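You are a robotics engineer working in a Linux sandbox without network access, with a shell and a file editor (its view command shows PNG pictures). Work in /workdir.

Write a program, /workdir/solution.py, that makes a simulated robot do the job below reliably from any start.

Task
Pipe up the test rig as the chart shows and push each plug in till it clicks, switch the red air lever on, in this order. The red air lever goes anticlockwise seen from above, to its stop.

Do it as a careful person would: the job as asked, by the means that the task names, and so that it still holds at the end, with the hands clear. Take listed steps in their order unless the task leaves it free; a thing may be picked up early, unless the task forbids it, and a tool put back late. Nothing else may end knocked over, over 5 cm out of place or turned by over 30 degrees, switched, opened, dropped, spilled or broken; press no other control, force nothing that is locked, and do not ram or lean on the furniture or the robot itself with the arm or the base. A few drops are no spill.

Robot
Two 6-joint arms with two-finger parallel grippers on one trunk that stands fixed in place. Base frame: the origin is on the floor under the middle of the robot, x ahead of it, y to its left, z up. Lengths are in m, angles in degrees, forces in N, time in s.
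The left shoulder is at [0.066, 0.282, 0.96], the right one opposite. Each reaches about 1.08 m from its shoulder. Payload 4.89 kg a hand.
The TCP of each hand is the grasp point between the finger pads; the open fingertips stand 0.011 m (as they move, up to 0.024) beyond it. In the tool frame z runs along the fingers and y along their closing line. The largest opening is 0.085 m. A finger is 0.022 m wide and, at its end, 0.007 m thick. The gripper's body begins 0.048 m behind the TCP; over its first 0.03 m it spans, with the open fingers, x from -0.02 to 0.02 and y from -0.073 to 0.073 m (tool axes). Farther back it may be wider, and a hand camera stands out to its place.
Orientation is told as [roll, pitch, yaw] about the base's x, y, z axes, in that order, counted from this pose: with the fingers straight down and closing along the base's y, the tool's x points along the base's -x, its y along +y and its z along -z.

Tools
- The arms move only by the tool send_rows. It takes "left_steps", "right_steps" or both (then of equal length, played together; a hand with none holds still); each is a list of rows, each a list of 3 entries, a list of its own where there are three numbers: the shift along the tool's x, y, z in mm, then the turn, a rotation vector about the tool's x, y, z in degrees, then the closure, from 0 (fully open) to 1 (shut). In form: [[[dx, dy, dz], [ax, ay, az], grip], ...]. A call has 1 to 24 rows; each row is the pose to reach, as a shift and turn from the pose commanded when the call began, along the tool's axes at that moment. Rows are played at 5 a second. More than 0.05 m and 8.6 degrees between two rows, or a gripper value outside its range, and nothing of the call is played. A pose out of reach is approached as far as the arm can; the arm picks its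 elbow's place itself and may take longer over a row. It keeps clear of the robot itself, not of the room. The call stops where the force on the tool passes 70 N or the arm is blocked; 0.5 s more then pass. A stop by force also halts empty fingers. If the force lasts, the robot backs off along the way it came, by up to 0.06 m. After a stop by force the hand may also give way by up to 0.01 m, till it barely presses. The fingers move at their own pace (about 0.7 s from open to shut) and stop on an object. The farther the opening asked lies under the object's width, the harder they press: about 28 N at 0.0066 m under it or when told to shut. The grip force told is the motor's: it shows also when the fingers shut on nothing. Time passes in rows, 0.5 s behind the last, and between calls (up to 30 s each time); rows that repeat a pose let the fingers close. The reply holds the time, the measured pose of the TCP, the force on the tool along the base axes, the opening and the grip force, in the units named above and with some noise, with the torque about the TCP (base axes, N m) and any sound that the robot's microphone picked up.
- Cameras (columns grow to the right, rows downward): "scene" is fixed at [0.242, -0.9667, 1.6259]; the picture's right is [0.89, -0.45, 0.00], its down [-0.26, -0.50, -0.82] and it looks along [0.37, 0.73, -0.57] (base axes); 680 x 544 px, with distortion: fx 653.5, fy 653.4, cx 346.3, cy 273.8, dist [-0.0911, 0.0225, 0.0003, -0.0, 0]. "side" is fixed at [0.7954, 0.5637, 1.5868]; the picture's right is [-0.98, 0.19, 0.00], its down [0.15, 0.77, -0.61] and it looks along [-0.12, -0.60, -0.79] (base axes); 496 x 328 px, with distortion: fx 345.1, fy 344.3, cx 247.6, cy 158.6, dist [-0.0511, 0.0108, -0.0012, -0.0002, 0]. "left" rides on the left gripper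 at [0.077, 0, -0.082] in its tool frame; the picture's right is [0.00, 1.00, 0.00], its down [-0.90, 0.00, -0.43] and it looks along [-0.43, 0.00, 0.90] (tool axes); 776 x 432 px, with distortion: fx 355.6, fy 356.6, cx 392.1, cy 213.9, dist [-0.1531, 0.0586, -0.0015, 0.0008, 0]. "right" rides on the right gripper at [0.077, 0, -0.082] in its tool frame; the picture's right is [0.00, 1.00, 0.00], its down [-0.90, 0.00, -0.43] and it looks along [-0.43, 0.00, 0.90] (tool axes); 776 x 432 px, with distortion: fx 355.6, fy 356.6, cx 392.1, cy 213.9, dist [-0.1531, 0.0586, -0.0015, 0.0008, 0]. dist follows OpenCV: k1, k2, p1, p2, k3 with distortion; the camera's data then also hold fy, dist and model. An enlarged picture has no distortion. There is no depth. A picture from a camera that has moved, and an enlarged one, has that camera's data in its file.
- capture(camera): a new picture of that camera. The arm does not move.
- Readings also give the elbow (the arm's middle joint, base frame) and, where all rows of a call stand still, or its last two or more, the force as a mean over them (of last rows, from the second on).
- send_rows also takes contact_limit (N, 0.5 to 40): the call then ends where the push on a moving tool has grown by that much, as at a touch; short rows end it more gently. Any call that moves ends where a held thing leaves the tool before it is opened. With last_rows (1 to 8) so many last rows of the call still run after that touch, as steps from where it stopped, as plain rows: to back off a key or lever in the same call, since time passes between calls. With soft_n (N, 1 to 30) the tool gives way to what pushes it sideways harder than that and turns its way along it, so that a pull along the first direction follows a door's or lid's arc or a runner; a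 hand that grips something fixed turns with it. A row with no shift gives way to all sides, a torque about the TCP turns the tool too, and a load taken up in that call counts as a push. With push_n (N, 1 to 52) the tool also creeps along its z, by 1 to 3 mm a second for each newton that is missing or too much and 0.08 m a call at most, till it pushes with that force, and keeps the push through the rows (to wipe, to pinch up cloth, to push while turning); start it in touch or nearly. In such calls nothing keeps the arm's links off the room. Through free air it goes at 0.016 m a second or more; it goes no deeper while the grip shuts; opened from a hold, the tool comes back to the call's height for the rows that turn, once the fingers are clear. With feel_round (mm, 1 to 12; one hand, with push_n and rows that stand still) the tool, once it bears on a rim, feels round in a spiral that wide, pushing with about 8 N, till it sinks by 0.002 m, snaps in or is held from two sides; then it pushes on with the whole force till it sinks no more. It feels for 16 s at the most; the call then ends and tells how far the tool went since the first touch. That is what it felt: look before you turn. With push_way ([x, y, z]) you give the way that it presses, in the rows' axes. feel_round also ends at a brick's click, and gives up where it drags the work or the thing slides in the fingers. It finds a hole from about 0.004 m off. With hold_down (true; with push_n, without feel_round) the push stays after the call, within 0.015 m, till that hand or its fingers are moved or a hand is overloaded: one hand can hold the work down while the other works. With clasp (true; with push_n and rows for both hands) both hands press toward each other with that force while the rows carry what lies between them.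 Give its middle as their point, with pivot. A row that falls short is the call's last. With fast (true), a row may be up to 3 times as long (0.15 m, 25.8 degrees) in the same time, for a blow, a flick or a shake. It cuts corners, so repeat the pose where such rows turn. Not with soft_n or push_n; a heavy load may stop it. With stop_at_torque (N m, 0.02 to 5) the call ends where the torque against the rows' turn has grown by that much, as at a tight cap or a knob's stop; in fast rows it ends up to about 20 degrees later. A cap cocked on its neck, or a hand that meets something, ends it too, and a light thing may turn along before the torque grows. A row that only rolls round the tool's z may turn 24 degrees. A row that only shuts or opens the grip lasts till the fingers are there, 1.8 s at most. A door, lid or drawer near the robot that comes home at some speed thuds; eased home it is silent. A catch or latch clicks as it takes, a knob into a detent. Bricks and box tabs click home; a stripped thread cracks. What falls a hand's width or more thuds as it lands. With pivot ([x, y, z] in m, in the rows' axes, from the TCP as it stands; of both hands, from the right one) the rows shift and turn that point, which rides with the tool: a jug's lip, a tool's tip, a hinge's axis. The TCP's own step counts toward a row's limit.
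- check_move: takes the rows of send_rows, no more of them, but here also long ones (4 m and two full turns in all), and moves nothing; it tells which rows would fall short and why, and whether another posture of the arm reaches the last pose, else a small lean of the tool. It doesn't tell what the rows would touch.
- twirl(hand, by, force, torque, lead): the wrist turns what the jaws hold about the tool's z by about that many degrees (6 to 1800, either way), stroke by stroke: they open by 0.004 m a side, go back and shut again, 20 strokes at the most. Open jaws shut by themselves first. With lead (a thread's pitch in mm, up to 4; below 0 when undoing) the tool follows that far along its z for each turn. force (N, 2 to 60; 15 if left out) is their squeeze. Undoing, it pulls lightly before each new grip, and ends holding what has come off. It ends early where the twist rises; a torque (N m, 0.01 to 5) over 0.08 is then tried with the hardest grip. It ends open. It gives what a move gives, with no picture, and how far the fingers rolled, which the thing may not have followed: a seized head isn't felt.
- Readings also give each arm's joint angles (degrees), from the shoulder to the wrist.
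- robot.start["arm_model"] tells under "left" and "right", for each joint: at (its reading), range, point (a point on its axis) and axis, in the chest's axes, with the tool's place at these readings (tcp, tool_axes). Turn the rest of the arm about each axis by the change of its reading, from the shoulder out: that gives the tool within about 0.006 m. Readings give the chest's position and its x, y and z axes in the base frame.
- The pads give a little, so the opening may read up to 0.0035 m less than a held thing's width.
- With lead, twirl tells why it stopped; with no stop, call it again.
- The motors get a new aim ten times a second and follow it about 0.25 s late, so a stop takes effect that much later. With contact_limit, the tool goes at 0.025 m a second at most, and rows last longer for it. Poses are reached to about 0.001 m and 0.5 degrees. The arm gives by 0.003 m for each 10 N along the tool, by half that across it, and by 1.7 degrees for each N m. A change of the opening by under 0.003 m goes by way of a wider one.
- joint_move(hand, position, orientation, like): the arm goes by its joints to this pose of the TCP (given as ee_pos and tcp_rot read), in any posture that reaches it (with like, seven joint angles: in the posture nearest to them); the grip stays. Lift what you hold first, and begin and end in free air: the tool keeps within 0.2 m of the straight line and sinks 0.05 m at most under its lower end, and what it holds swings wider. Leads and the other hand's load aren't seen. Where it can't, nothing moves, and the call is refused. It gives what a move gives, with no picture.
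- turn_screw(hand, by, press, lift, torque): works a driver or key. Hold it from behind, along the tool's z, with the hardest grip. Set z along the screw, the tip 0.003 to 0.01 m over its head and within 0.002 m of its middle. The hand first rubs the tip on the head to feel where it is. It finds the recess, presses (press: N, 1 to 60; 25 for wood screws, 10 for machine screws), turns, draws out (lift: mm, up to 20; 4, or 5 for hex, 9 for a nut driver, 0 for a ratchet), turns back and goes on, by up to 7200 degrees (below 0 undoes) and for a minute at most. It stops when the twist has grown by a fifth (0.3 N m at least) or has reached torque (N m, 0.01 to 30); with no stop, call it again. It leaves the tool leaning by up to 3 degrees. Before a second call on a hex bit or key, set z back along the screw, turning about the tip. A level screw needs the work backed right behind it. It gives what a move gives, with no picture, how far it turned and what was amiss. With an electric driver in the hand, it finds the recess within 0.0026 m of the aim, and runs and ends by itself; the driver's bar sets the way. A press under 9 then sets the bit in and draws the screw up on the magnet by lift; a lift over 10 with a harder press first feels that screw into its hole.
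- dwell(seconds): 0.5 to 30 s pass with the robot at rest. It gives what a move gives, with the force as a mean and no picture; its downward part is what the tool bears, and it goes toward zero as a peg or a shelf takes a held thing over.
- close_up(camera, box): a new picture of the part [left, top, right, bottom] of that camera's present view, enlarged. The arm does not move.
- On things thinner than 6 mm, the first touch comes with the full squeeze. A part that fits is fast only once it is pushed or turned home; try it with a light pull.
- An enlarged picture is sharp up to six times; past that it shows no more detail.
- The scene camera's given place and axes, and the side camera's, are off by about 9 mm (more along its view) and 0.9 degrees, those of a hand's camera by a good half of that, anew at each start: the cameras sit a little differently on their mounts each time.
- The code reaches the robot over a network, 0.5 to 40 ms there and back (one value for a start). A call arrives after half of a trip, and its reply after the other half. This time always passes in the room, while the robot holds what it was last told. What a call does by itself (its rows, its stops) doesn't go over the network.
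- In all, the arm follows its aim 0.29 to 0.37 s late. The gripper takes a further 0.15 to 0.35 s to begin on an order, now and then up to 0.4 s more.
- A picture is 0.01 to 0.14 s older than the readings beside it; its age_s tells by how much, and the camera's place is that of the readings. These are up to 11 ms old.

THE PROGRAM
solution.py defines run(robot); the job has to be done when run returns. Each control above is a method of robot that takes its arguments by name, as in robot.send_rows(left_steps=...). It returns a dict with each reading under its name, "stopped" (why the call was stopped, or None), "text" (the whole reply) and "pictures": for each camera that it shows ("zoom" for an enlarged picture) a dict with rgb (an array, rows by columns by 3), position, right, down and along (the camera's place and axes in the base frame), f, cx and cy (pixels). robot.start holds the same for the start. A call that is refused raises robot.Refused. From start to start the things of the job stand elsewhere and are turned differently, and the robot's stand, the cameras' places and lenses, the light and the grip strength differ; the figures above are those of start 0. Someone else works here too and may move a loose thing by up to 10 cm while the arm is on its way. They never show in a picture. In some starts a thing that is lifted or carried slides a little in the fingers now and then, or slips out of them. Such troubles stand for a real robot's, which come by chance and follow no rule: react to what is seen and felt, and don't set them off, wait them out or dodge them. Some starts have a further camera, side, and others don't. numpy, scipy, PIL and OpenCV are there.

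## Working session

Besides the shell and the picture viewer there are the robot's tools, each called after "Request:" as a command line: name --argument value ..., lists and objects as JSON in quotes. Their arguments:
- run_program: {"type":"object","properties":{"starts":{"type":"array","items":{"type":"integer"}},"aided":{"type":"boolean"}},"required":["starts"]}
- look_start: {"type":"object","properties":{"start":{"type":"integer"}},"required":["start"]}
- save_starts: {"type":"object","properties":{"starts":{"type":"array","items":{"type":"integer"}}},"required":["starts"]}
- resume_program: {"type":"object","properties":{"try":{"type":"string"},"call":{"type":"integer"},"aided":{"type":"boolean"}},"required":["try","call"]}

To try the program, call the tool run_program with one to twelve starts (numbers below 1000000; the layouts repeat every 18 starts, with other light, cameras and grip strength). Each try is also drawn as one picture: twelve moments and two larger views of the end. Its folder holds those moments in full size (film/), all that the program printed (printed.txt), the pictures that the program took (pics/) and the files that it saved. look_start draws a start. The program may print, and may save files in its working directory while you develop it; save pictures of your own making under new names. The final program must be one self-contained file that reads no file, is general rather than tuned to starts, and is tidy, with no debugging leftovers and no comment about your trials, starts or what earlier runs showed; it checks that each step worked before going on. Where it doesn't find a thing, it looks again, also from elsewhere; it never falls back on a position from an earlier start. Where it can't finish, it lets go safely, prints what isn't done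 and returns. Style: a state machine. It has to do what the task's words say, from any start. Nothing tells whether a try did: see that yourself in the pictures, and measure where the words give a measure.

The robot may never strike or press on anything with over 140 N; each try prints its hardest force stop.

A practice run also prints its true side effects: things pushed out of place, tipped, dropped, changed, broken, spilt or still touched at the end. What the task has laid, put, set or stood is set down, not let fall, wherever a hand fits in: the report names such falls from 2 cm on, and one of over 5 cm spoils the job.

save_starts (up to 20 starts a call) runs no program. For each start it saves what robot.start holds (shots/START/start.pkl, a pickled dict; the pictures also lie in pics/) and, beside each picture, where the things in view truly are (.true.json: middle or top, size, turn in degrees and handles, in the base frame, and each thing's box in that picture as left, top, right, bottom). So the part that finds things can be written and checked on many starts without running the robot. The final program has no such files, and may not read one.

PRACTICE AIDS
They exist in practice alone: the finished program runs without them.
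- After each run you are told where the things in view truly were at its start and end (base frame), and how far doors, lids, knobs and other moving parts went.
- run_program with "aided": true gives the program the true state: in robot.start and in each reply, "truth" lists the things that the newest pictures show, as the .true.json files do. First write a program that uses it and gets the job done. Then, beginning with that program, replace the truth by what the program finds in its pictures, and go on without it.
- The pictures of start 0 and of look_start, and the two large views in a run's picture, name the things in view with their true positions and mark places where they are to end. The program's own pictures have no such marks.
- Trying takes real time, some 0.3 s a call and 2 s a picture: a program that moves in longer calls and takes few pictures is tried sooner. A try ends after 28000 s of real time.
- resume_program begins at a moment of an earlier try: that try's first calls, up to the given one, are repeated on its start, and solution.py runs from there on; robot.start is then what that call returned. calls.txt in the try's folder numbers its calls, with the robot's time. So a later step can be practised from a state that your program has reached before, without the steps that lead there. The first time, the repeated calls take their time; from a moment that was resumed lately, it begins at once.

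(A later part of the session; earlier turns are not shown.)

```bash
cd /workdir; cat src/30_rig.py src/40_plugs.py
```

```text
# ---------------------------------------------------------------- the ports

def ring_scores(view, grid, step):
    """How much the picture looks like a port's brass ring round each point of an upright grid."""
    reach = round(1.6 * RING_RADIUS / step)
    offsets = np.arange(-reach, reach + 1) * step
    radii = np.hypot(offsets[None], offsets[:, None])
    ring = np.exp(-((radii - RING_RADIUS) / 0.0018) ** 2).astype(np.float32)
    brass = view.sample(view.rgb[..., 0] - view.rgb[..., 2], grid)
    likeness = cv2.matchTemplate(brass, ring, cv2.TM_CCOEFF_NORMED)
    contrast = cv2.matchTemplate(brass, ring, cv2.TM_CCOEFF) / (ring.var() * ring.size)
    return np.pad(likeness * (contrast > 12), reach)


def spot_rings(view):
    """The rings in a picture, each as a point whose range is guessed from its size."""
    step, found = 0.001, []
    for ahead in 0.15 * 1.15 ** np.arange(7):
        grid = plane_grid(view.place + ahead * np.array([1.0, 0.0, -1.1]), direction(90), UP,
                          2.0 * ahead, 0.9 * ahead, step)
        scores = ring_scores(view, grid, step)
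        peaks = (scores > 0.6) & (scores == ndimage.maximum_filter(scores, 15))
        found += zip(scores[peaks], grid[peaks])
    rings = []
    for _, point in sorted(found, key=lambda pair: -pair[0]):
        if all(distance(unit(point - view.place), unit(ring - view.place)) > 0.03 for ring in rings):
            rings.append(point)
    return rings


def pin_ring(view, guess, along, reach):
    """The exact pixel of a ring that lies within reach of a guessed place, or None."""
    step, half = 0.0004, 1.6 * RING_RADIUS + reach
    grid = plane_grid(guess, along, UP, half, half, step)
    scores = ring_scores(view, grid, step)
    row, column = np.unravel_index(scores.argmax(), scores.shape)
    near = scores[row - 1:row + 2, column - 1:column + 2]
    if scores.max() < 0.7 or near.min() <= 0:
        return None
    sideways, upward = ((a - c) / (2 * (a - 2 * b + c)) for a, b, c in (near[1], near[:, 1]))
    return view.pixels(grid[row, column] + step * (sideways * along + upward * UP))


def rings_in_pair(first, second):
    """The places of the rings that two pictures from different heights both show."""
    places, origins = [], np.array([first.place, second.place])
    for guesses in itertools.product(spot_rings(first), spot_rings(second)):
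        point, miss = nearest_to_rays(origins, unit(guesses - origins))
        ratios = distance(point, origins) / distance(guesses, origins)
        if miss < 0.002 and np.abs(ratios - 1).max() < 0.25:
            places.append(point)
    return places


def longest_row(points, tolerance):
    """The largest part of the points that lies on one level line, from right to left."""
    best = np.empty((0, 3))
    points = np.reshape(points, (-1, 3))
    for a, b in itertools.combinations(points, 2):
        if distance(a, b) > 0.05:
            on_line = np.linalg.norm(np.cross(points - a, unit((b - a) * [1, 1, 0])), axis=1) < tolerance
            best = max(best, points[on_line], key=len)
    return best[np.argsort(best[:, 1])]


def merged(points, tolerance):
    """The points, with those that lie close together replaced by their mean."""
    groups = []
    for point in points:
        group = next((g for g in groups if distance(g[0], point) < tolerance), None)
        if group is None:
            groups.append([point])
        else:
            group.append(point)
    return np.array([np.mean(group, 0) for group in groups])


def adjust(views, ports, mounts, reach):
    """Fits the ports' places and the cameras' mounts to the rings in the pictures.

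    Returns the ports that at least three pictures show, the mounts and the misfit in pixels.
    """
    if len(ports) < 3:
        raise Setback("too few ports are in sight")
    along = unit((ports[-1] - ports[0]) * [1, 1, 0])
    sightings = []
    for view in views:
        view.remount(mounts[view.hand])
        pins = {i: pin_ring(view, port, along, reach) for i, port in enumerate(ports)}
        seen = [i for i, pin in pins.items() if pin is not None]
        sightings.append((view, seen, np.reshape([pins[i] for i in seen], (-1, 2))))

    def unpack(values):
        return dict(zip(HANDS, values[:12].reshape(2, 6))), values[12:].reshape(-1, 3)

    def errors(values):
        new_mounts, new_ports = unpack(values)
        parts = []
        for view, seen, pins in sightings:
            view.remount(new_mounts[view.hand])
            parts.append((view.pixels(new_ports[seen]) - pins).ravel())
        parts.append((new_ports[:, 2] - new_ports[:, 2].mean()) / 0.0005)
        parts.append(values[:12] / np.tile([0.03] * 3 + [0.05] * 3, 2))
        return np.concatenate(parts)

    start = np.concatenate([mounts[hand] for hand in HANDS] + [ports.ravel()])
    fit = optimize.least_squares(errors, start, loss="soft_l1", f_scale=0.3, x_scale=0.001)
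    misfit = np.abs(errors(fit.x)).mean()
    mounts, ports = unpack(fit.x)
    times_seen = Counter(i for _, seen, _ in sightings for i in seen)
    return ports[[times_seen[i] >= 3 for i in range(len(ports))]], mounts, misfit


class Rig:
    """The row of ports, and the frame that it gives to the bench."""

    def __init__(self, ports):
        self.ports = ports
        self.middle = (ports[0] + ports[-1]) / 2
        line = np.linalg.svd((ports - ports.mean(0)) * [1, 1, 0])[2][0]
        self.along = line * np.sign(line[1])
        self.inward = np.cross(self.along, UP)
        self.heading = heading_of(self.inward)
        self.bench = ports[:, 2].mean() - PORT_HEIGHT
        self.origin = np.array([*self.middle[:2], self.bench])
        self.half_length = distance(ports[0], ports[-1]) / 2

    def point(self, depth, side, height):
        """The place so far behind the ports' faces, left of their middle and over the bench."""
        return self.origin + depth * self.inward + side * self.along + height * UP

    def local(self, points):
        """Depth, side and height of the points."""
        return np.moveaxis((points - self.origin) @ np.array([self.inward, self.along, UP]).T, -1, 0)


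def calibrate(views, rows):
    """The rig and the cameras' mounts, from each hand's pictures and its rough row of ports."""
    mounts, ports = {hand: np.zeros(6) for hand in HANDS}, []
    for hand, row in rows.items():
        for reach in (0.014, 0.004):
            row, fit, _ = adjust(views[hand], row, mounts, reach)
            mounts[hand] = fit[hand]
        ports += list(row)
    ports = longest_row(merged(ports, 0.01), 0.005)
    ports, mounts, misfit = adjust(views["left"] + views["right"], ports, mounts, 0.004)
    if len(ports) != 2 * len(COLOURS) or misfit > 0.5:
        raise Setback("the pictures do not agree on two ports for each hose")
    return Rig(ports), mounts


def bench_white(views, rig):
    """The tint that the bench has in these pictures."""
    grid = plane_grid(rig.point(-0.08, 0, 0), rig.along, rig.inward, rig.half_length, 0.05, 0.005)
    colours = np.vstack([view.sample(view.rgb, grid)[view.sample(view.clear, grid) > 0.99] for view in views])
    return np.median((colours + 1) / (colours + 1).mean(1, keepdims=True), axis=0)


# ---------------------------------------------------------------- the plugs

class Plug(namedtuple("Plug", "colour middle axis")):
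    """A plug: the middle of its barrel, and the axis that points to its tip."""

    @property
    def heading(self):
        return heading_of(self.axis)

    @property
    def rise(self):
        return float(np.degrees(np.arcsin(self.axis[2])))

    def point(self, along):
        return self.middle + np.multiply.outer(along, self.axis)

    def sections(self):
        """Colour, rear end, front end and radius of each part, from the hose to the tip."""
        return ((self.colour, BOOT_END - 0.008, BOOT_END, HOSE_RADIUS),
                ("black", BOOT_END, -BARREL_HALF, BOOT_RADIUS),
                (self.colour, -BARREL_HALF, BARREL_HALF, BARREL_RADIUS),
                ("yellow", BARREL_HALF, TIP_END, TIP_RADIUS))

    def silhouettes(self, origin, rays, blur):
        """How much each ray from the origin sees of each section, from 0 to 1."""
        cosine = rays @ self.axis
        sine = np.sqrt(np.maximum(1 - cosine ** 2, 1e-6))
        offset = origin - self.middle
        beside = rays @ np.cross(self.axis, offset) / sine
        along = (offset @ self.axis - cosine * (rays @ offset)) / sine
        shares = []
        for _, rear, front, radius in self.sections():
            cap = np.abs(cosine) * np.sqrt(np.maximum(radius ** 2 - beside ** 2, 0) + 1e-7)
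            beyond = np.abs(along - sine * (rear + front) / 2) - sine * (front - rear) / 2 - cap
            shares.append(special.expit(-np.maximum(np.abs(beside) - radius, beyond) / blur))
        free = np.ones(len(rays))
        for share in shares if offset @ self.axis < 0 else shares[::-1]:
            share *= free
            free -= share
        return shares


class Patch:
    """The part of a picture round a plug, as rays with their colours."""

    def __init__(self, view, plug, margin):
        self.origin = view.place
        sight = unit(plug.middle - view.place)
        across = unit(np.cross(sight, plug.axis))
        along = np.cross(across, sight)
        half_length = TIP_END * (along @ plug.axis) + BARREL_RADIUS * abs(sight @ plug.axis)
        self.pixel = max(distance(plug.middle, view.place) / view.lens[0, 0], margin / 12)
        grid = plane_grid(plug.middle, across, along, BARREL_RADIUS + margin, half_length + margin, self.pixel)
        masks = {colour: view.sample(mask, grid).ravel() for colour, mask in view.masks.items()}
        shown = {plug.colour, "black", "yellow"}
        others = np.max([masks[colour] for colour in COLOURS if colour not in shown], axis=0)
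        self.weights = view.sample(view.clear, grid).ravel() * (1 - others)
        self.masks = {colour: masks[colour] for colour in shown}
        self.rays = unit(grid - view.place).reshape(-1, 3)

    def errors(self, plug):
        errors = {colour: mask.copy() for colour, mask in self.masks.items()}
        for section, share in zip(plug.sections(), plug.silhouettes(self.origin, self.rays, self.pixel / 2)):
            errors[section[0]] -= share
        if plug.colour != "black":
            errors["black"] /= 2  # shadows look black too
        return np.concatenate([error * self.weights for error in errors.values()]) * self.pixel * 1000

    def tally(self, plug):
        """For the boot, barrel, tip and surroundings: the area in sight, and that with the part's colour."""
        hose, *parts = plug.silhouettes(self.origin, self.rays, self.pixel / 4)
        parts.append(1 - hose - sum(parts))
        colours = ("black", plug.colour, "yellow", plug.colour)
        return self.pixel ** 2 * np.array([(part @ self.weights, part @ (self.weights * self.masks[colour]))
                                           for part, colour in zip(parts, colours)]).T


def likeness(plug, views):
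    """How much the pictures look like this plug, from 0 to 1."""
    in_sight, coloured = sum(Patch(view, plug, 0.004).tally(plug) for view in views)
    boot, barrel, tip, round_it = coloured / (in_sight + np.array([5e-6, 3e-5, 5e-6, 1e-5]))
    ends = {"black": tip, "yellow": boot}.get(plug.colour, max(boot, tip))
    return (barrel - round_it) * (0.4 + 0.6 * ramp(ends, 0.1, 0.5))


def fitted(guess, views, slack=(0.01, 0.01, 0.005, 10, 20), margins=(0.012, 0.005)):
    """The plug near the guess whose outline fits the pictures best.

    The slack tells how far off the guess may be: ahead, sideways, upward, in rise and in heading.
    """
    left = unit(np.cross(UP, guess.axis))
    frame = np.array([guess.axis, left, np.cross(guess.axis, left)]).T

    def moved(change):
        change = (change - 1) * slack
        turn = Rotation.from_rotvec(frame[:, 1:] @ change[3:], degrees=True)
        return Plug(guess.colour, guess.middle + frame @ change[:3], turn.apply(guess.axis))

    def errors(change):
        plug = moved(change)
        return np.concatenate([patch.errors(plug) for patch in patches] + [2 * (change - 1)])

    change = np.ones(5)
    for margin in margins:
        patches = [Patch(view, moved(change), margin) for view in views]
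        change = optimize.least_squares(errors, change, ftol=1e-3, max_nfev=20).x
    return moved(change)


def agreement(views, colour, points):
    """How surely the points have the colour, in the mean over the pictures that show them."""
    seen = sum(view.sample(view.clear, points) for view in views)
    return sum(view.sample(view.masks[colour], points) for view in views) / (seen + 0.1)


def thick_spots(colour, views, grid):
    """The places at or over a level grid where something of the colour is thicker than a hose."""
    step = distance(grid[0, 0], grid[0, 1])
    disc = cv2.getStructuringElement(cv2.MORPH_ELLIPSE, (2 * round(0.0045 / step) + 1,) * 2).astype(np.float32)
    lifts = np.array([0.0, 0.009, 0.018, 0.028])
    scores = np.array([cv2.filter2D(agreement(views, colour, grid + lift * UP), -1, disc / disc.sum())
                       - 2 * lift for lift in lifts])
    scores = ndimage.gaussian_filter(scores, (0, 0.003 / step, 0.003 / step))
    apart = round(0.016 / step)
    peaks = (scores > 0.45) & (scores == ndimage.maximum_filter(scores, (7, apart, apart)))
    layers, rows, columns = np.nonzero(peaks)
    return (grid[rows, columns] + lifts[layers, None] * UP)[np.argsort(-scores[peaks])]


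def rough_plug(colour, views, spot):
    """The level plug round a thick spot whose parts best have their colours."""
    axes = np.array([direction(heading) for heading in range(0, 360, 10)])
    middles = spot + np.linspace(-0.009, 0.009, 7)[:, None, None] * axes

    def have(part_colour, *alongs):
        points = middles[..., None, :] + np.array(alongs)[:, None] * axes[:, None]
        return agreement(views, part_colour, points.reshape(-1, len(alongs), 3)).mean(1)

    scores = 2 * have(colour, -0.011, -0.005, 0.005, 0.011) + have("black", -0.019) + have("yellow", 0.02, 0.023)
    shift, turn = np.unravel_index(scores.argmax(), middles.shape[:2])
    return Plug(colour, middles[shift, turn], axes[turn])


def find_plugs(colour, views, grid, has_room):
    """The plugs of a colour on or over a level grid, where there is room for one; the surest first."""
    found = []
    for spot in list(filter(has_room, thick_spots(colour, views, grid)))[:8]:
        plug = rough_plug(colour, views, spot)
        if likeness(plug, views) > 0.15:
            plug = fitted(plug, views)
            found.append((likeness(plug, views), plug))
    plugs = []
    for score, plug in sorted(found, key=lambda pair: -pair[0]):
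        is_new = all(distance(plug.middle, other.middle) > 0.011 for other in plugs)
        if score > MIN_LIKENESS and is_new and has_room(plug.middle):
            plugs.append(plug)
    return plugs


def plug_at_seat(seat, views):
    """The plug that sits in a port, home or not, or None if the port is empty."""
    views = sorted(views, key=lambda view: distance(view.place, seat.middle))[:2]
    plug = fitted(seat, views, slack=(0.005, 0.0005, 0.0005, 1, 1))
    in_sight, coloured = sum(Patch(view, plug, 0.004).tally(plug) for view in views)
    gap = (seat.middle - plug.middle) @ seat.axis
    if coloured[1] < 0.5 * in_sight[1] or distance(plug.middle, seat.point(-gap)) > 0.005:
        return None
    return Plug(seat.colour, seat.point(-max(gap, 0.0)), seat.axis)
```

```bash
cd /workdir; cat src/45_room.py src/50_chart.py src/55_lever.py src/58_plan.py
```

```text
# ---------------------------------------------------------------- the room round a plug

def trace_hose(plug, views, rig):
    """Points along the hose from the plug backward, as far as the pictures show it."""
    step, floor = 0.005, rig.bench + HOSE_RADIUS
    points, heading, unseen = [plug.point(BOOT_END)], plug.heading + 180, 0
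    choices = np.array(list(itertools.product(np.arange(-40, 41, 5), np.arange(-36, 37, 12))))
    while len(points) < 30 and unseen < 4:
        ways = np.array([direction(heading + turn, rise) for turn, rise in choices])
        ahead = points[-1] + step * np.array([1, 2, 3])[:, None] * ways[:, None]
        ahead[..., 2] = np.maximum(ahead[..., 2], floor)
        seen = agreement(views, plug.colour, ahead)
        best = np.argmax(seen @ [0.4, 0.35, 0.25] - np.abs(choices) @ [0.003, 0.001] - 10 * ahead[:, 0, 2])
        unseen = 0 if seen[best, 0] > 0.5 else unseen + 1
        heading += choices[best, 0]
        points.append(ahead[best, 0])
    return np.array(points[:len(points) - unseen])


def obstacles_round(plug, hose, views, rig):
    """The points near a plug, other than itself and its traced hose, that no picture shows empty."""
    step = 0.002
    level = plane_grid(plug.point(-0.03), rig.along, rig.inward, 0.11, 0.11, step).reshape(-1, 3)
    level = level[rig.local(level)[0] < -0.004] * [1, 1, 0]
    points = np.vstack([level + (rig.bench + height) * UP for height in np.arange(step, 0.065, step)])
    for view in views:
        filled = cv2.dilate(np.max([*view.masks.values(), 1 - view.clear], axis=0), np.ones((3, 3)))
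        points = points[view.sample(filled, points, outside=1.0) > 0.4]
    own = [(point, BARREL_RADIUS + 0.001) for point in plug.point(np.linspace(-0.012, 0.012, 13))]
    own += [(point, BOOT_RADIUS) for point in (*plug.point(np.linspace(BOOT_END, TIP_END - 0.002, 24)), *hose)]
    votes = np.zeros((len(COLOURS), len(points)))
    for view in views:
        sights = unit(points - view.place)
        on_own = np.any([np.linalg.norm(np.cross(sights, point - view.place), axis=1) < radius
                         for point, radius in own], axis=0)
        for row, colour in zip(votes, COLOURS):
            may_be_own = on_own & (colour in (plug.colour, "black", "yellow"))
            row += (view.sample(view.masks[colour], points) > 0.7) & ~may_be_own
    return points[votes.max(0) >= 2]


def crowding(pose, opening, obstacles):
    """How many of the points lie between the fingers, or in their way to the pose."""
    x, y, z = ((obstacles - pose.place) @ pose.axes).T
    half_width = opening / 2 + FINGER_THICKNESS + 0.2 * (FINGER_END - z)
    return np.count_nonzero((np.abs(x) < FINGER_HALF_WIDTH + 0.001) & (np.abs(y) < half_width) & (z < FINGER_END))


# ---------------------------------------------------------------- the chart

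Word = namedtuple("Word", "ink aspect")


def bar_ends(mask):
    """The left and right ends of the thin, nearly level bars in a mask, the longest first."""
    labels, count = ndimage.label(cv2.morphologyEx(np.uint8(mask > 0.5), cv2.MORPH_OPEN, np.ones((3, 61))))
    columns, found = np.arange(mask.shape[1]), []
    for label in range(1, count + 1):
        y, x = np.nonzero(labels == label)
        rows = np.polyval(np.polyfit(x, y, 1), columns)
        runs, _ = ndimage.label(ndimage.map_coordinates(mask, [rows, columns], order=1) > 0.5)
        ends = np.flatnonzero(runs == runs[round(x.mean())])[[0, -1]]
        if np.std(y - rows[x]) < np.ptp(x) / 40:
            found.append(np.c_[ends, rows[ends]])
    return sorted(found, key=lambda ends: ends[0, 0] - ends[1, 0])


def chart_rows(view, rig):
    """Finds the chart by its five coloured bars.

    Returns their colours from the top down, and a function that gives the points of a field of the
    chart, counted in bar lengths from the bars' left ends and in rows from the first bar.
    """
    step = 0.0006
    grid = plane_grid(rig.point(0.18, 0, 0.13), -rig.along, -direction(rig.heading, 70), 0.4, 0.16, step)
    bars = {colour: bar_ends(view.sample(view.masks[colour], grid)) for colour in COLOURS}
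    if not all(bars.values()):
        raise Setback("the chart's bars are not all in sight")
    usual = np.median([bars[colour][0][:, 0] for colour in HUES], axis=0)
    bars = {colour: min(found, key=lambda ends: np.abs(ends[:, 0] - usual).sum()) for colour, found in bars.items()}
    colours = sorted(COLOURS, key=lambda colour: bars[colour][:, 1].mean())
    corners = np.array([(end, row) for row in range(len(colours)) for end in (0, 1)], np.float32)
    warp, fits = cv2.findHomography(corners, np.vstack([bars[colour] for colour in colours]), cv2.RANSAC, 3.0)
    if warp is None or fits.sum() < len(corners) - 2:
        raise Setback("the chart's bars do not line up")

    def field(left, right, top, bottom):
        box = np.array([[left, top], [right, top], [left, bottom], [right, bottom]])
        a, b, c, d = cv2.perspectiveTransform(box[None], warp)[0]
        x = np.linspace(0, 1, round(2 * distance(a, b)))[None, :, None]
        y = np.linspace(0, 1, round(2 * distance(a, c)))[:, None, None]
        pixels = (a + x * (b - a)) * (1 - y) + (c + x * (d - c)) * y
        return grid[0, 0] + pixels @ np.array([grid[0, 1] - grid[0, 0], grid[1, 0] - grid[0, 0]])

    return colours, field


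def last_word(view, points, light):
    """The last word that is written, in light or in dark letters, on an upright field of points."""
    grey = view.sample(view.rgb.mean(2), points) * (1 if light else -1)
    ground, letter = np.percentile(grey, [25, 96])
    ink = ramp(grey, ground, letter + 1e-3)
    labels, _ = ndimage.label(ink > 0.55)
    rim = np.concatenate([labels[0], labels[-1], labels[:, 0], labels[:, -1]])
    letters = [label for label, (rows, _) in enumerate(ndimage.find_objects(labels), 1)
               if label not in rim and rows.stop - rows.start > len(ink) / 6]
    if not letters:
        return None
    written = np.isin(labels, letters)
    rows, columns = np.flatnonzero(written.any(1)), np.flatnonzero(written.any(0))
    spaces = np.flatnonzero(np.diff(columns) > 0.5 * len(rows))
    first = columns[spaces[-1] + 1] if len(spaces) else columns[0]
    word = ink[rows[0]:rows[-1] + 1, first:columns[-1] + 1]
    small = ndimage.gaussian_filter(cv2.resize(word, (72, 20), interpolation=cv2.INTER_AREA), 1.0)
    return Word(unit((small - small.mean()).ravel()), word.shape[1] / word.shape[0])


def word_likeness(first, second):
    if first is None or second is None:
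        return 0.0
    return first.ink @ second.ink - 0.5 * abs(np.log(first.aspect / second.aspect))


def links_of_chart(chart_view, label_views, rig):
    """For each colour, the numbers of the two ports whose labels its row of the chart names."""
    colours, field = chart_rows(chart_view, rig)
    names = []
    for row in range(len(colours)):
        names.append(last_word(chart_view, field(-0.25, 0.0, row - 0.68, row + 0.32), light=True))
        names.append(last_word(chart_view, field(1.02, 2.04, row - 0.56, row + 0.26), light=False))
    likenesses = np.zeros((len(names), len(rig.ports)))
    for number, port in enumerate(rig.ports):
        half_width = min(0.025, np.sort(distance(rig.ports, port))[1] / 2)
        points = plane_grid(port + 0.021 * UP, -rig.along, -UP, half_width, 0.01, 0.0002)
        for view, light in itertools.product(label_views, (True, False)):
            label = last_word(view, points, light)
            likenesses[:, number] = np.maximum(likenesses[:, number], [word_likeness(name, label) for name in names])
    rows, ports = optimize.linear_sum_assignment(likenesses, maximize=True)
    if np.sort(likenesses[rows, ports])[1] < 0.7:
        raise Setback("the chart's names do not match the ports' labels")
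    return {colour: sorted(pair) for colour, pair in zip(colours, ports.reshape(-1, 2).tolist())}


# ---------------------------------------------------------------- the air lever

Lever = namedtuple("Lever", "pivot heading length")


def find_lever(views, rig):
    """The red handle that the pictures agree on, or None."""
    step, best = 0.0015, np.empty((0, 3))
    level = plane_grid(rig.origin, rig.along, rig.inward, rig.half_length + 0.25, 0.12, step)
    for height in np.arange(0.04, 0.085, 0.002):
        grid = level + height * UP
        seen = sum(view.sample(view.clear, grid) for view in views)
        red = (seen > 1.9) & (sum(view.sample(view.masks["red"], grid) for view in views) > seen - 0.6)
        labels, count = ndimage.label(ndimage.binary_opening(red, np.ones((6, 6))))
        best = max([best, *(grid[labels == label] for label in range(1, count + 1))], key=len)
    if len(best) < 100:
        return None
    axis = np.linalg.svd(best - best.mean(0), full_matrices=False)[2][0]
    ends = best.mean(0) + np.outer(np.percentile((best - best.mean(0)) @ axis, [1, 99]), axis)
    hubs = ends + np.outer([HANDLE_OVERHANG, -HANDLE_OVERHANG], axis)
    brass = agreement(views, "yellow", hubs[:, None] - np.outer([0.015, 0.02, 0.025, 0.03], UP)).mean(1)
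    pivot, far_end = hubs[brass.argmax()], ends[1 - brass.argmax()]
    if brass.max() < 0.4 or distance(pivot, far_end) < 0.04:
        return None
    return Lever(pivot, heading_of(far_end - pivot), distance(pivot, far_end))


# ---------------------------------------------------------------- planning

class Bench:
    """What stands on the bench: the rig, its lever and the plugs that sit in its ports."""

    def __init__(self, rig, lever):
        self.rig, self.lever = rig, lever
        self.seated = {}  # the colour of the plug in each filled port
        sides = np.arange(-rig.half_length - BLOCK_MARGIN, rig.half_length + BLOCK_MARGIN + 0.004, 0.005)
        blocks = [rig.point(*place) for place in
                  itertools.product((0.0, 0.02, 0.04, 0.07), sides, np.linspace(0, RIG_HEIGHT, 20))]
        rim = np.array([direction(heading) for heading in range(0, 360, 20)])
        foot = np.array([*lever.pivot[:2], rig.bench])
        body = [foot + 0.014 * rim + height * UP for height in np.linspace(0, lever.pivot[2] - rig.bench, 8)]
        handle = [lever.pivot + along * direction(lever.heading) + 0.009 * rim
                  for along in np.linspace(0, lever.length - HANDLE_OVERHANG, 8)]
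        self.fixtures = np.vstack([blocks, foot + LEVER_FOOT_RADIUS * rim, *body, *handle])

    def seat(self, port, colour):
        """A plug as it sits in a port."""
        return Plug(colour, self.rig.ports[port] - BARREL_HALF * self.rig.inward, self.rig.inward)

    def grid(self, middle, half_width, half_depth, step):
        """A level grid at the height of a lying plug's axis."""
        middle = np.array([*middle[:2], self.rig.bench + BARREL_RADIUS])
        return plane_grid(middle, self.rig.along, self.rig.inward, half_width, half_depth, step)

    def has_room(self, place):
        """Whether the middle of a loose plug can be there."""
        depth, side, height = self.rig.local(place)
        in_block = depth > -0.004 and np.abs(self.rig.local(self.rig.ports)[1] - side).min() < BLOCK_MARGIN
        in_lever = distance(place[:2], self.lever.pivot[:2]) < LEVER_FOOT_RADIUS - 0.003
        in_port = any(distance(place, self.seat(*pair).middle) < 0.018 for pair in self.seated.items())
        return -0.003 < height < 0.05 and not (in_block or in_lever or in_port)

    def hand_fits(self, pose, opening):
        """Whether a hand can come down to this pose without meeting anything rigid."""
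        plugs = [self.seat(*pair).point(np.linspace(BOOT_END, BARREL_HALF, 6)) + side * self.rig.along
                 for pair in self.seated.items() for side in (-BARREL_RADIUS, 0, BARREL_RADIUS)]
        x, y, z = ((np.vstack([self.fixtures, *plugs]) - pose.place) @ pose.axes).T
        half_x = np.interp(z, [-0.085, -0.07, -0.02, -0.012], [0.042, 0.024, 0.024, 0.015])
        half_y = np.interp(z, [-0.06, -0.016, 0.016, FINGER_END], [0.075, *(opening / 2 + np.array([0.026, 0.016, 0.011]))])
        in_gripper = (np.abs(x) < half_x) & (np.abs(y) < half_y) & (z < FINGER_END)
        in_camera = (np.abs(x - 0.06) < 0.05) & (np.abs(y) < 0.035) & (z < -0.05)
        return not np.any(in_gripper | in_camera)

    def over_bench(self, pose, gap):
        """The pose, raised if need be till the fingertips have that gap to the bench."""
        lowest = pose.place[2] + FINGER_END * pose.axes[2, 2] - FINGER_HALF_WIDTH * abs(pose.axes[2, 0])
        return shifted(pose, max(0.0, self.rig.bench + gap - lowest) * UP)

    def grasp_pose(self, plug, ahead=AHEAD):
        """The pose in which a hand holds the plug ready for its port."""
        rise = np.clip(plug.rise, -12, 12) * (abs(plug.rise) > 3)
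        middle = plug.point(-ahead) + BELOW * direction(plug.heading, rise + 90)
        return self.over_bench(Pose(middle, leaning(LEAN + rise, plug.heading)), 0.001)

    def pinch_pose(self, place, heading):
        """The upright pose in which a hand holds something that runs along the heading."""
        heading = self.rig.heading + (heading - self.rig.heading + 90) % 180 - 90
        return self.over_bench(Pose(place + (FINGER_END - 0.005) * UP, leaning(0, heading)), 0.0)

    def can_grasp(self, plug, pose):
        return abs(wrapped(plug.heading - self.rig.heading)) < 105 and self.hand_fits(pose, PLUG_OPENING)

    def plan_grasp(self, plug, obstacles, tolerance):
        """The pose to take the plug in, or None if it lies badly."""
        poses = [self.grasp_pose(plug, AHEAD + shift) for shift in (0.0, -0.002, 0.003)]
        for pose in poses if abs(plug.rise) < 20 else ():
            if self.can_grasp(plug, pose) and crowding(pose, PLUG_OPENING, obstacles) <= tolerance:
                return pose
        return None

    def plan_pinch(self, plug, hose, obstacles, skip):
        """The pose and opening to take hold of a badly lying plug, or of its hose, to shift it."""
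        options = [(self.pinch_pose(plug.middle, plug.heading), PLUG_OPENING)]
        options += [(self.pinch_pose(hose[i], heading_of(hose[i - 2] - hose[i + 2])), HOSE_OPENING)
                    for i in range(3, len(hose) - 2)]
        costs = [crowding(pose, opening + 0.004, obstacles) + 300 * distance(pose.place, plug.middle)
                 if self.hand_fits(pose, opening) else np.inf for pose, opening in options]
        order = [i for i in np.argsort(costs) if np.isfinite(costs[i])]
        if not order:
            raise Setback("no hand fits in by the plug or its hose")
        return options[order[min(skip, len(order) - 1)]]

    def plan_shift(self, plug, pinch, obstacles, port):
        """The poses through which a hand draws the plug back along its hose to a free place."""
        backward = unit((pinch.place - plug.point(0.01)) * [1, 1, 0])
        off_heading = wrapped(self.rig.heading - plug.heading)
        turns = {0.0, float(np.clip(off_heading, -45, 45)), float(np.clip(off_heading, -90, 90))}
        plans = []
        for turn, back, aside in itertools.product(turns, np.arange(0, 0.11, 0.015), np.linspace(-0.06, 0.06, 9)):
            drawn = shifted(pinch, back * backward)
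            end = Pose(drawn.place + aside * np.cross(UP, backward), spin(turn) @ pinch.axes)
            middle = end.place + spin(turn) @ (plug.middle - pinch.place)
            laid = Plug(plug.colour, np.array([*middle[:2], self.rig.bench + BARREL_RADIUS]), direction(plug.heading + turn))
            grasp = self.grasp_pose(laid)
            depth = self.rig.local(middle)[0]
            cost = (crowding(grasp, PLUG_OPENING + 0.016, obstacles) / 4 + 100 * (back + 2 * abs(aside))
                    + 30 * (back < 0.03) + 300 * max(0.0, depth + 0.07) + 1000 * max(0.0, -0.24 - depth)
                    + abs(turn) / 15 + max(0.0, abs(off_heading - turn) - 60) / 2
                    + 20 * distance(middle, self.rig.ports[port]) + 40 * (not self.can_grasp(laid, grasp)))
            plans.append((cost, drawn, end))
        for _, *poses in sorted(plans, key=lambda plan: plan[0]):
            if all(self.hand_fits(pose, PLUG_OPENING) for pose in poses):
                return poses
        raise Setback("there is no room to shift the plug")

    def hindrance(self, ports, other_ports, other_plugs):
        """How much a hose between two ports would be in the way of another hose's plugs."""
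        (right, left), others = self.rig.local(self.rig.ports[ports])[1], self.rig.local(self.rig.ports[other_ports])[1]
        half_span = (left - right) / 2
        bulge = np.sqrt(max(2 * (HOSE_LENGTH / np.pi) ** 2 - half_span ** 2, 0.03 ** 2))
        angles = np.linspace(0, np.pi, 60)
        arc = np.c_[-0.03 - bulge * np.sin(angles), right + half_span * (1 + np.cos(angles))]
        cost = np.sum((right < others) & (others < left)) * ramp(bulge, 0.12, 0.07)
        for plug in other_plugs:
            depth, side, _ = self.rig.local(plug.middle)
            enclosed = np.hypot(min(depth + 0.03, 0) / bulge, (side - right) / half_span - 1) < 1
            cost += max(np.exp(-(distance(arc, (depth, side)).min() / 0.025) ** 2), 0.6 * enclosed)
        return cost
```

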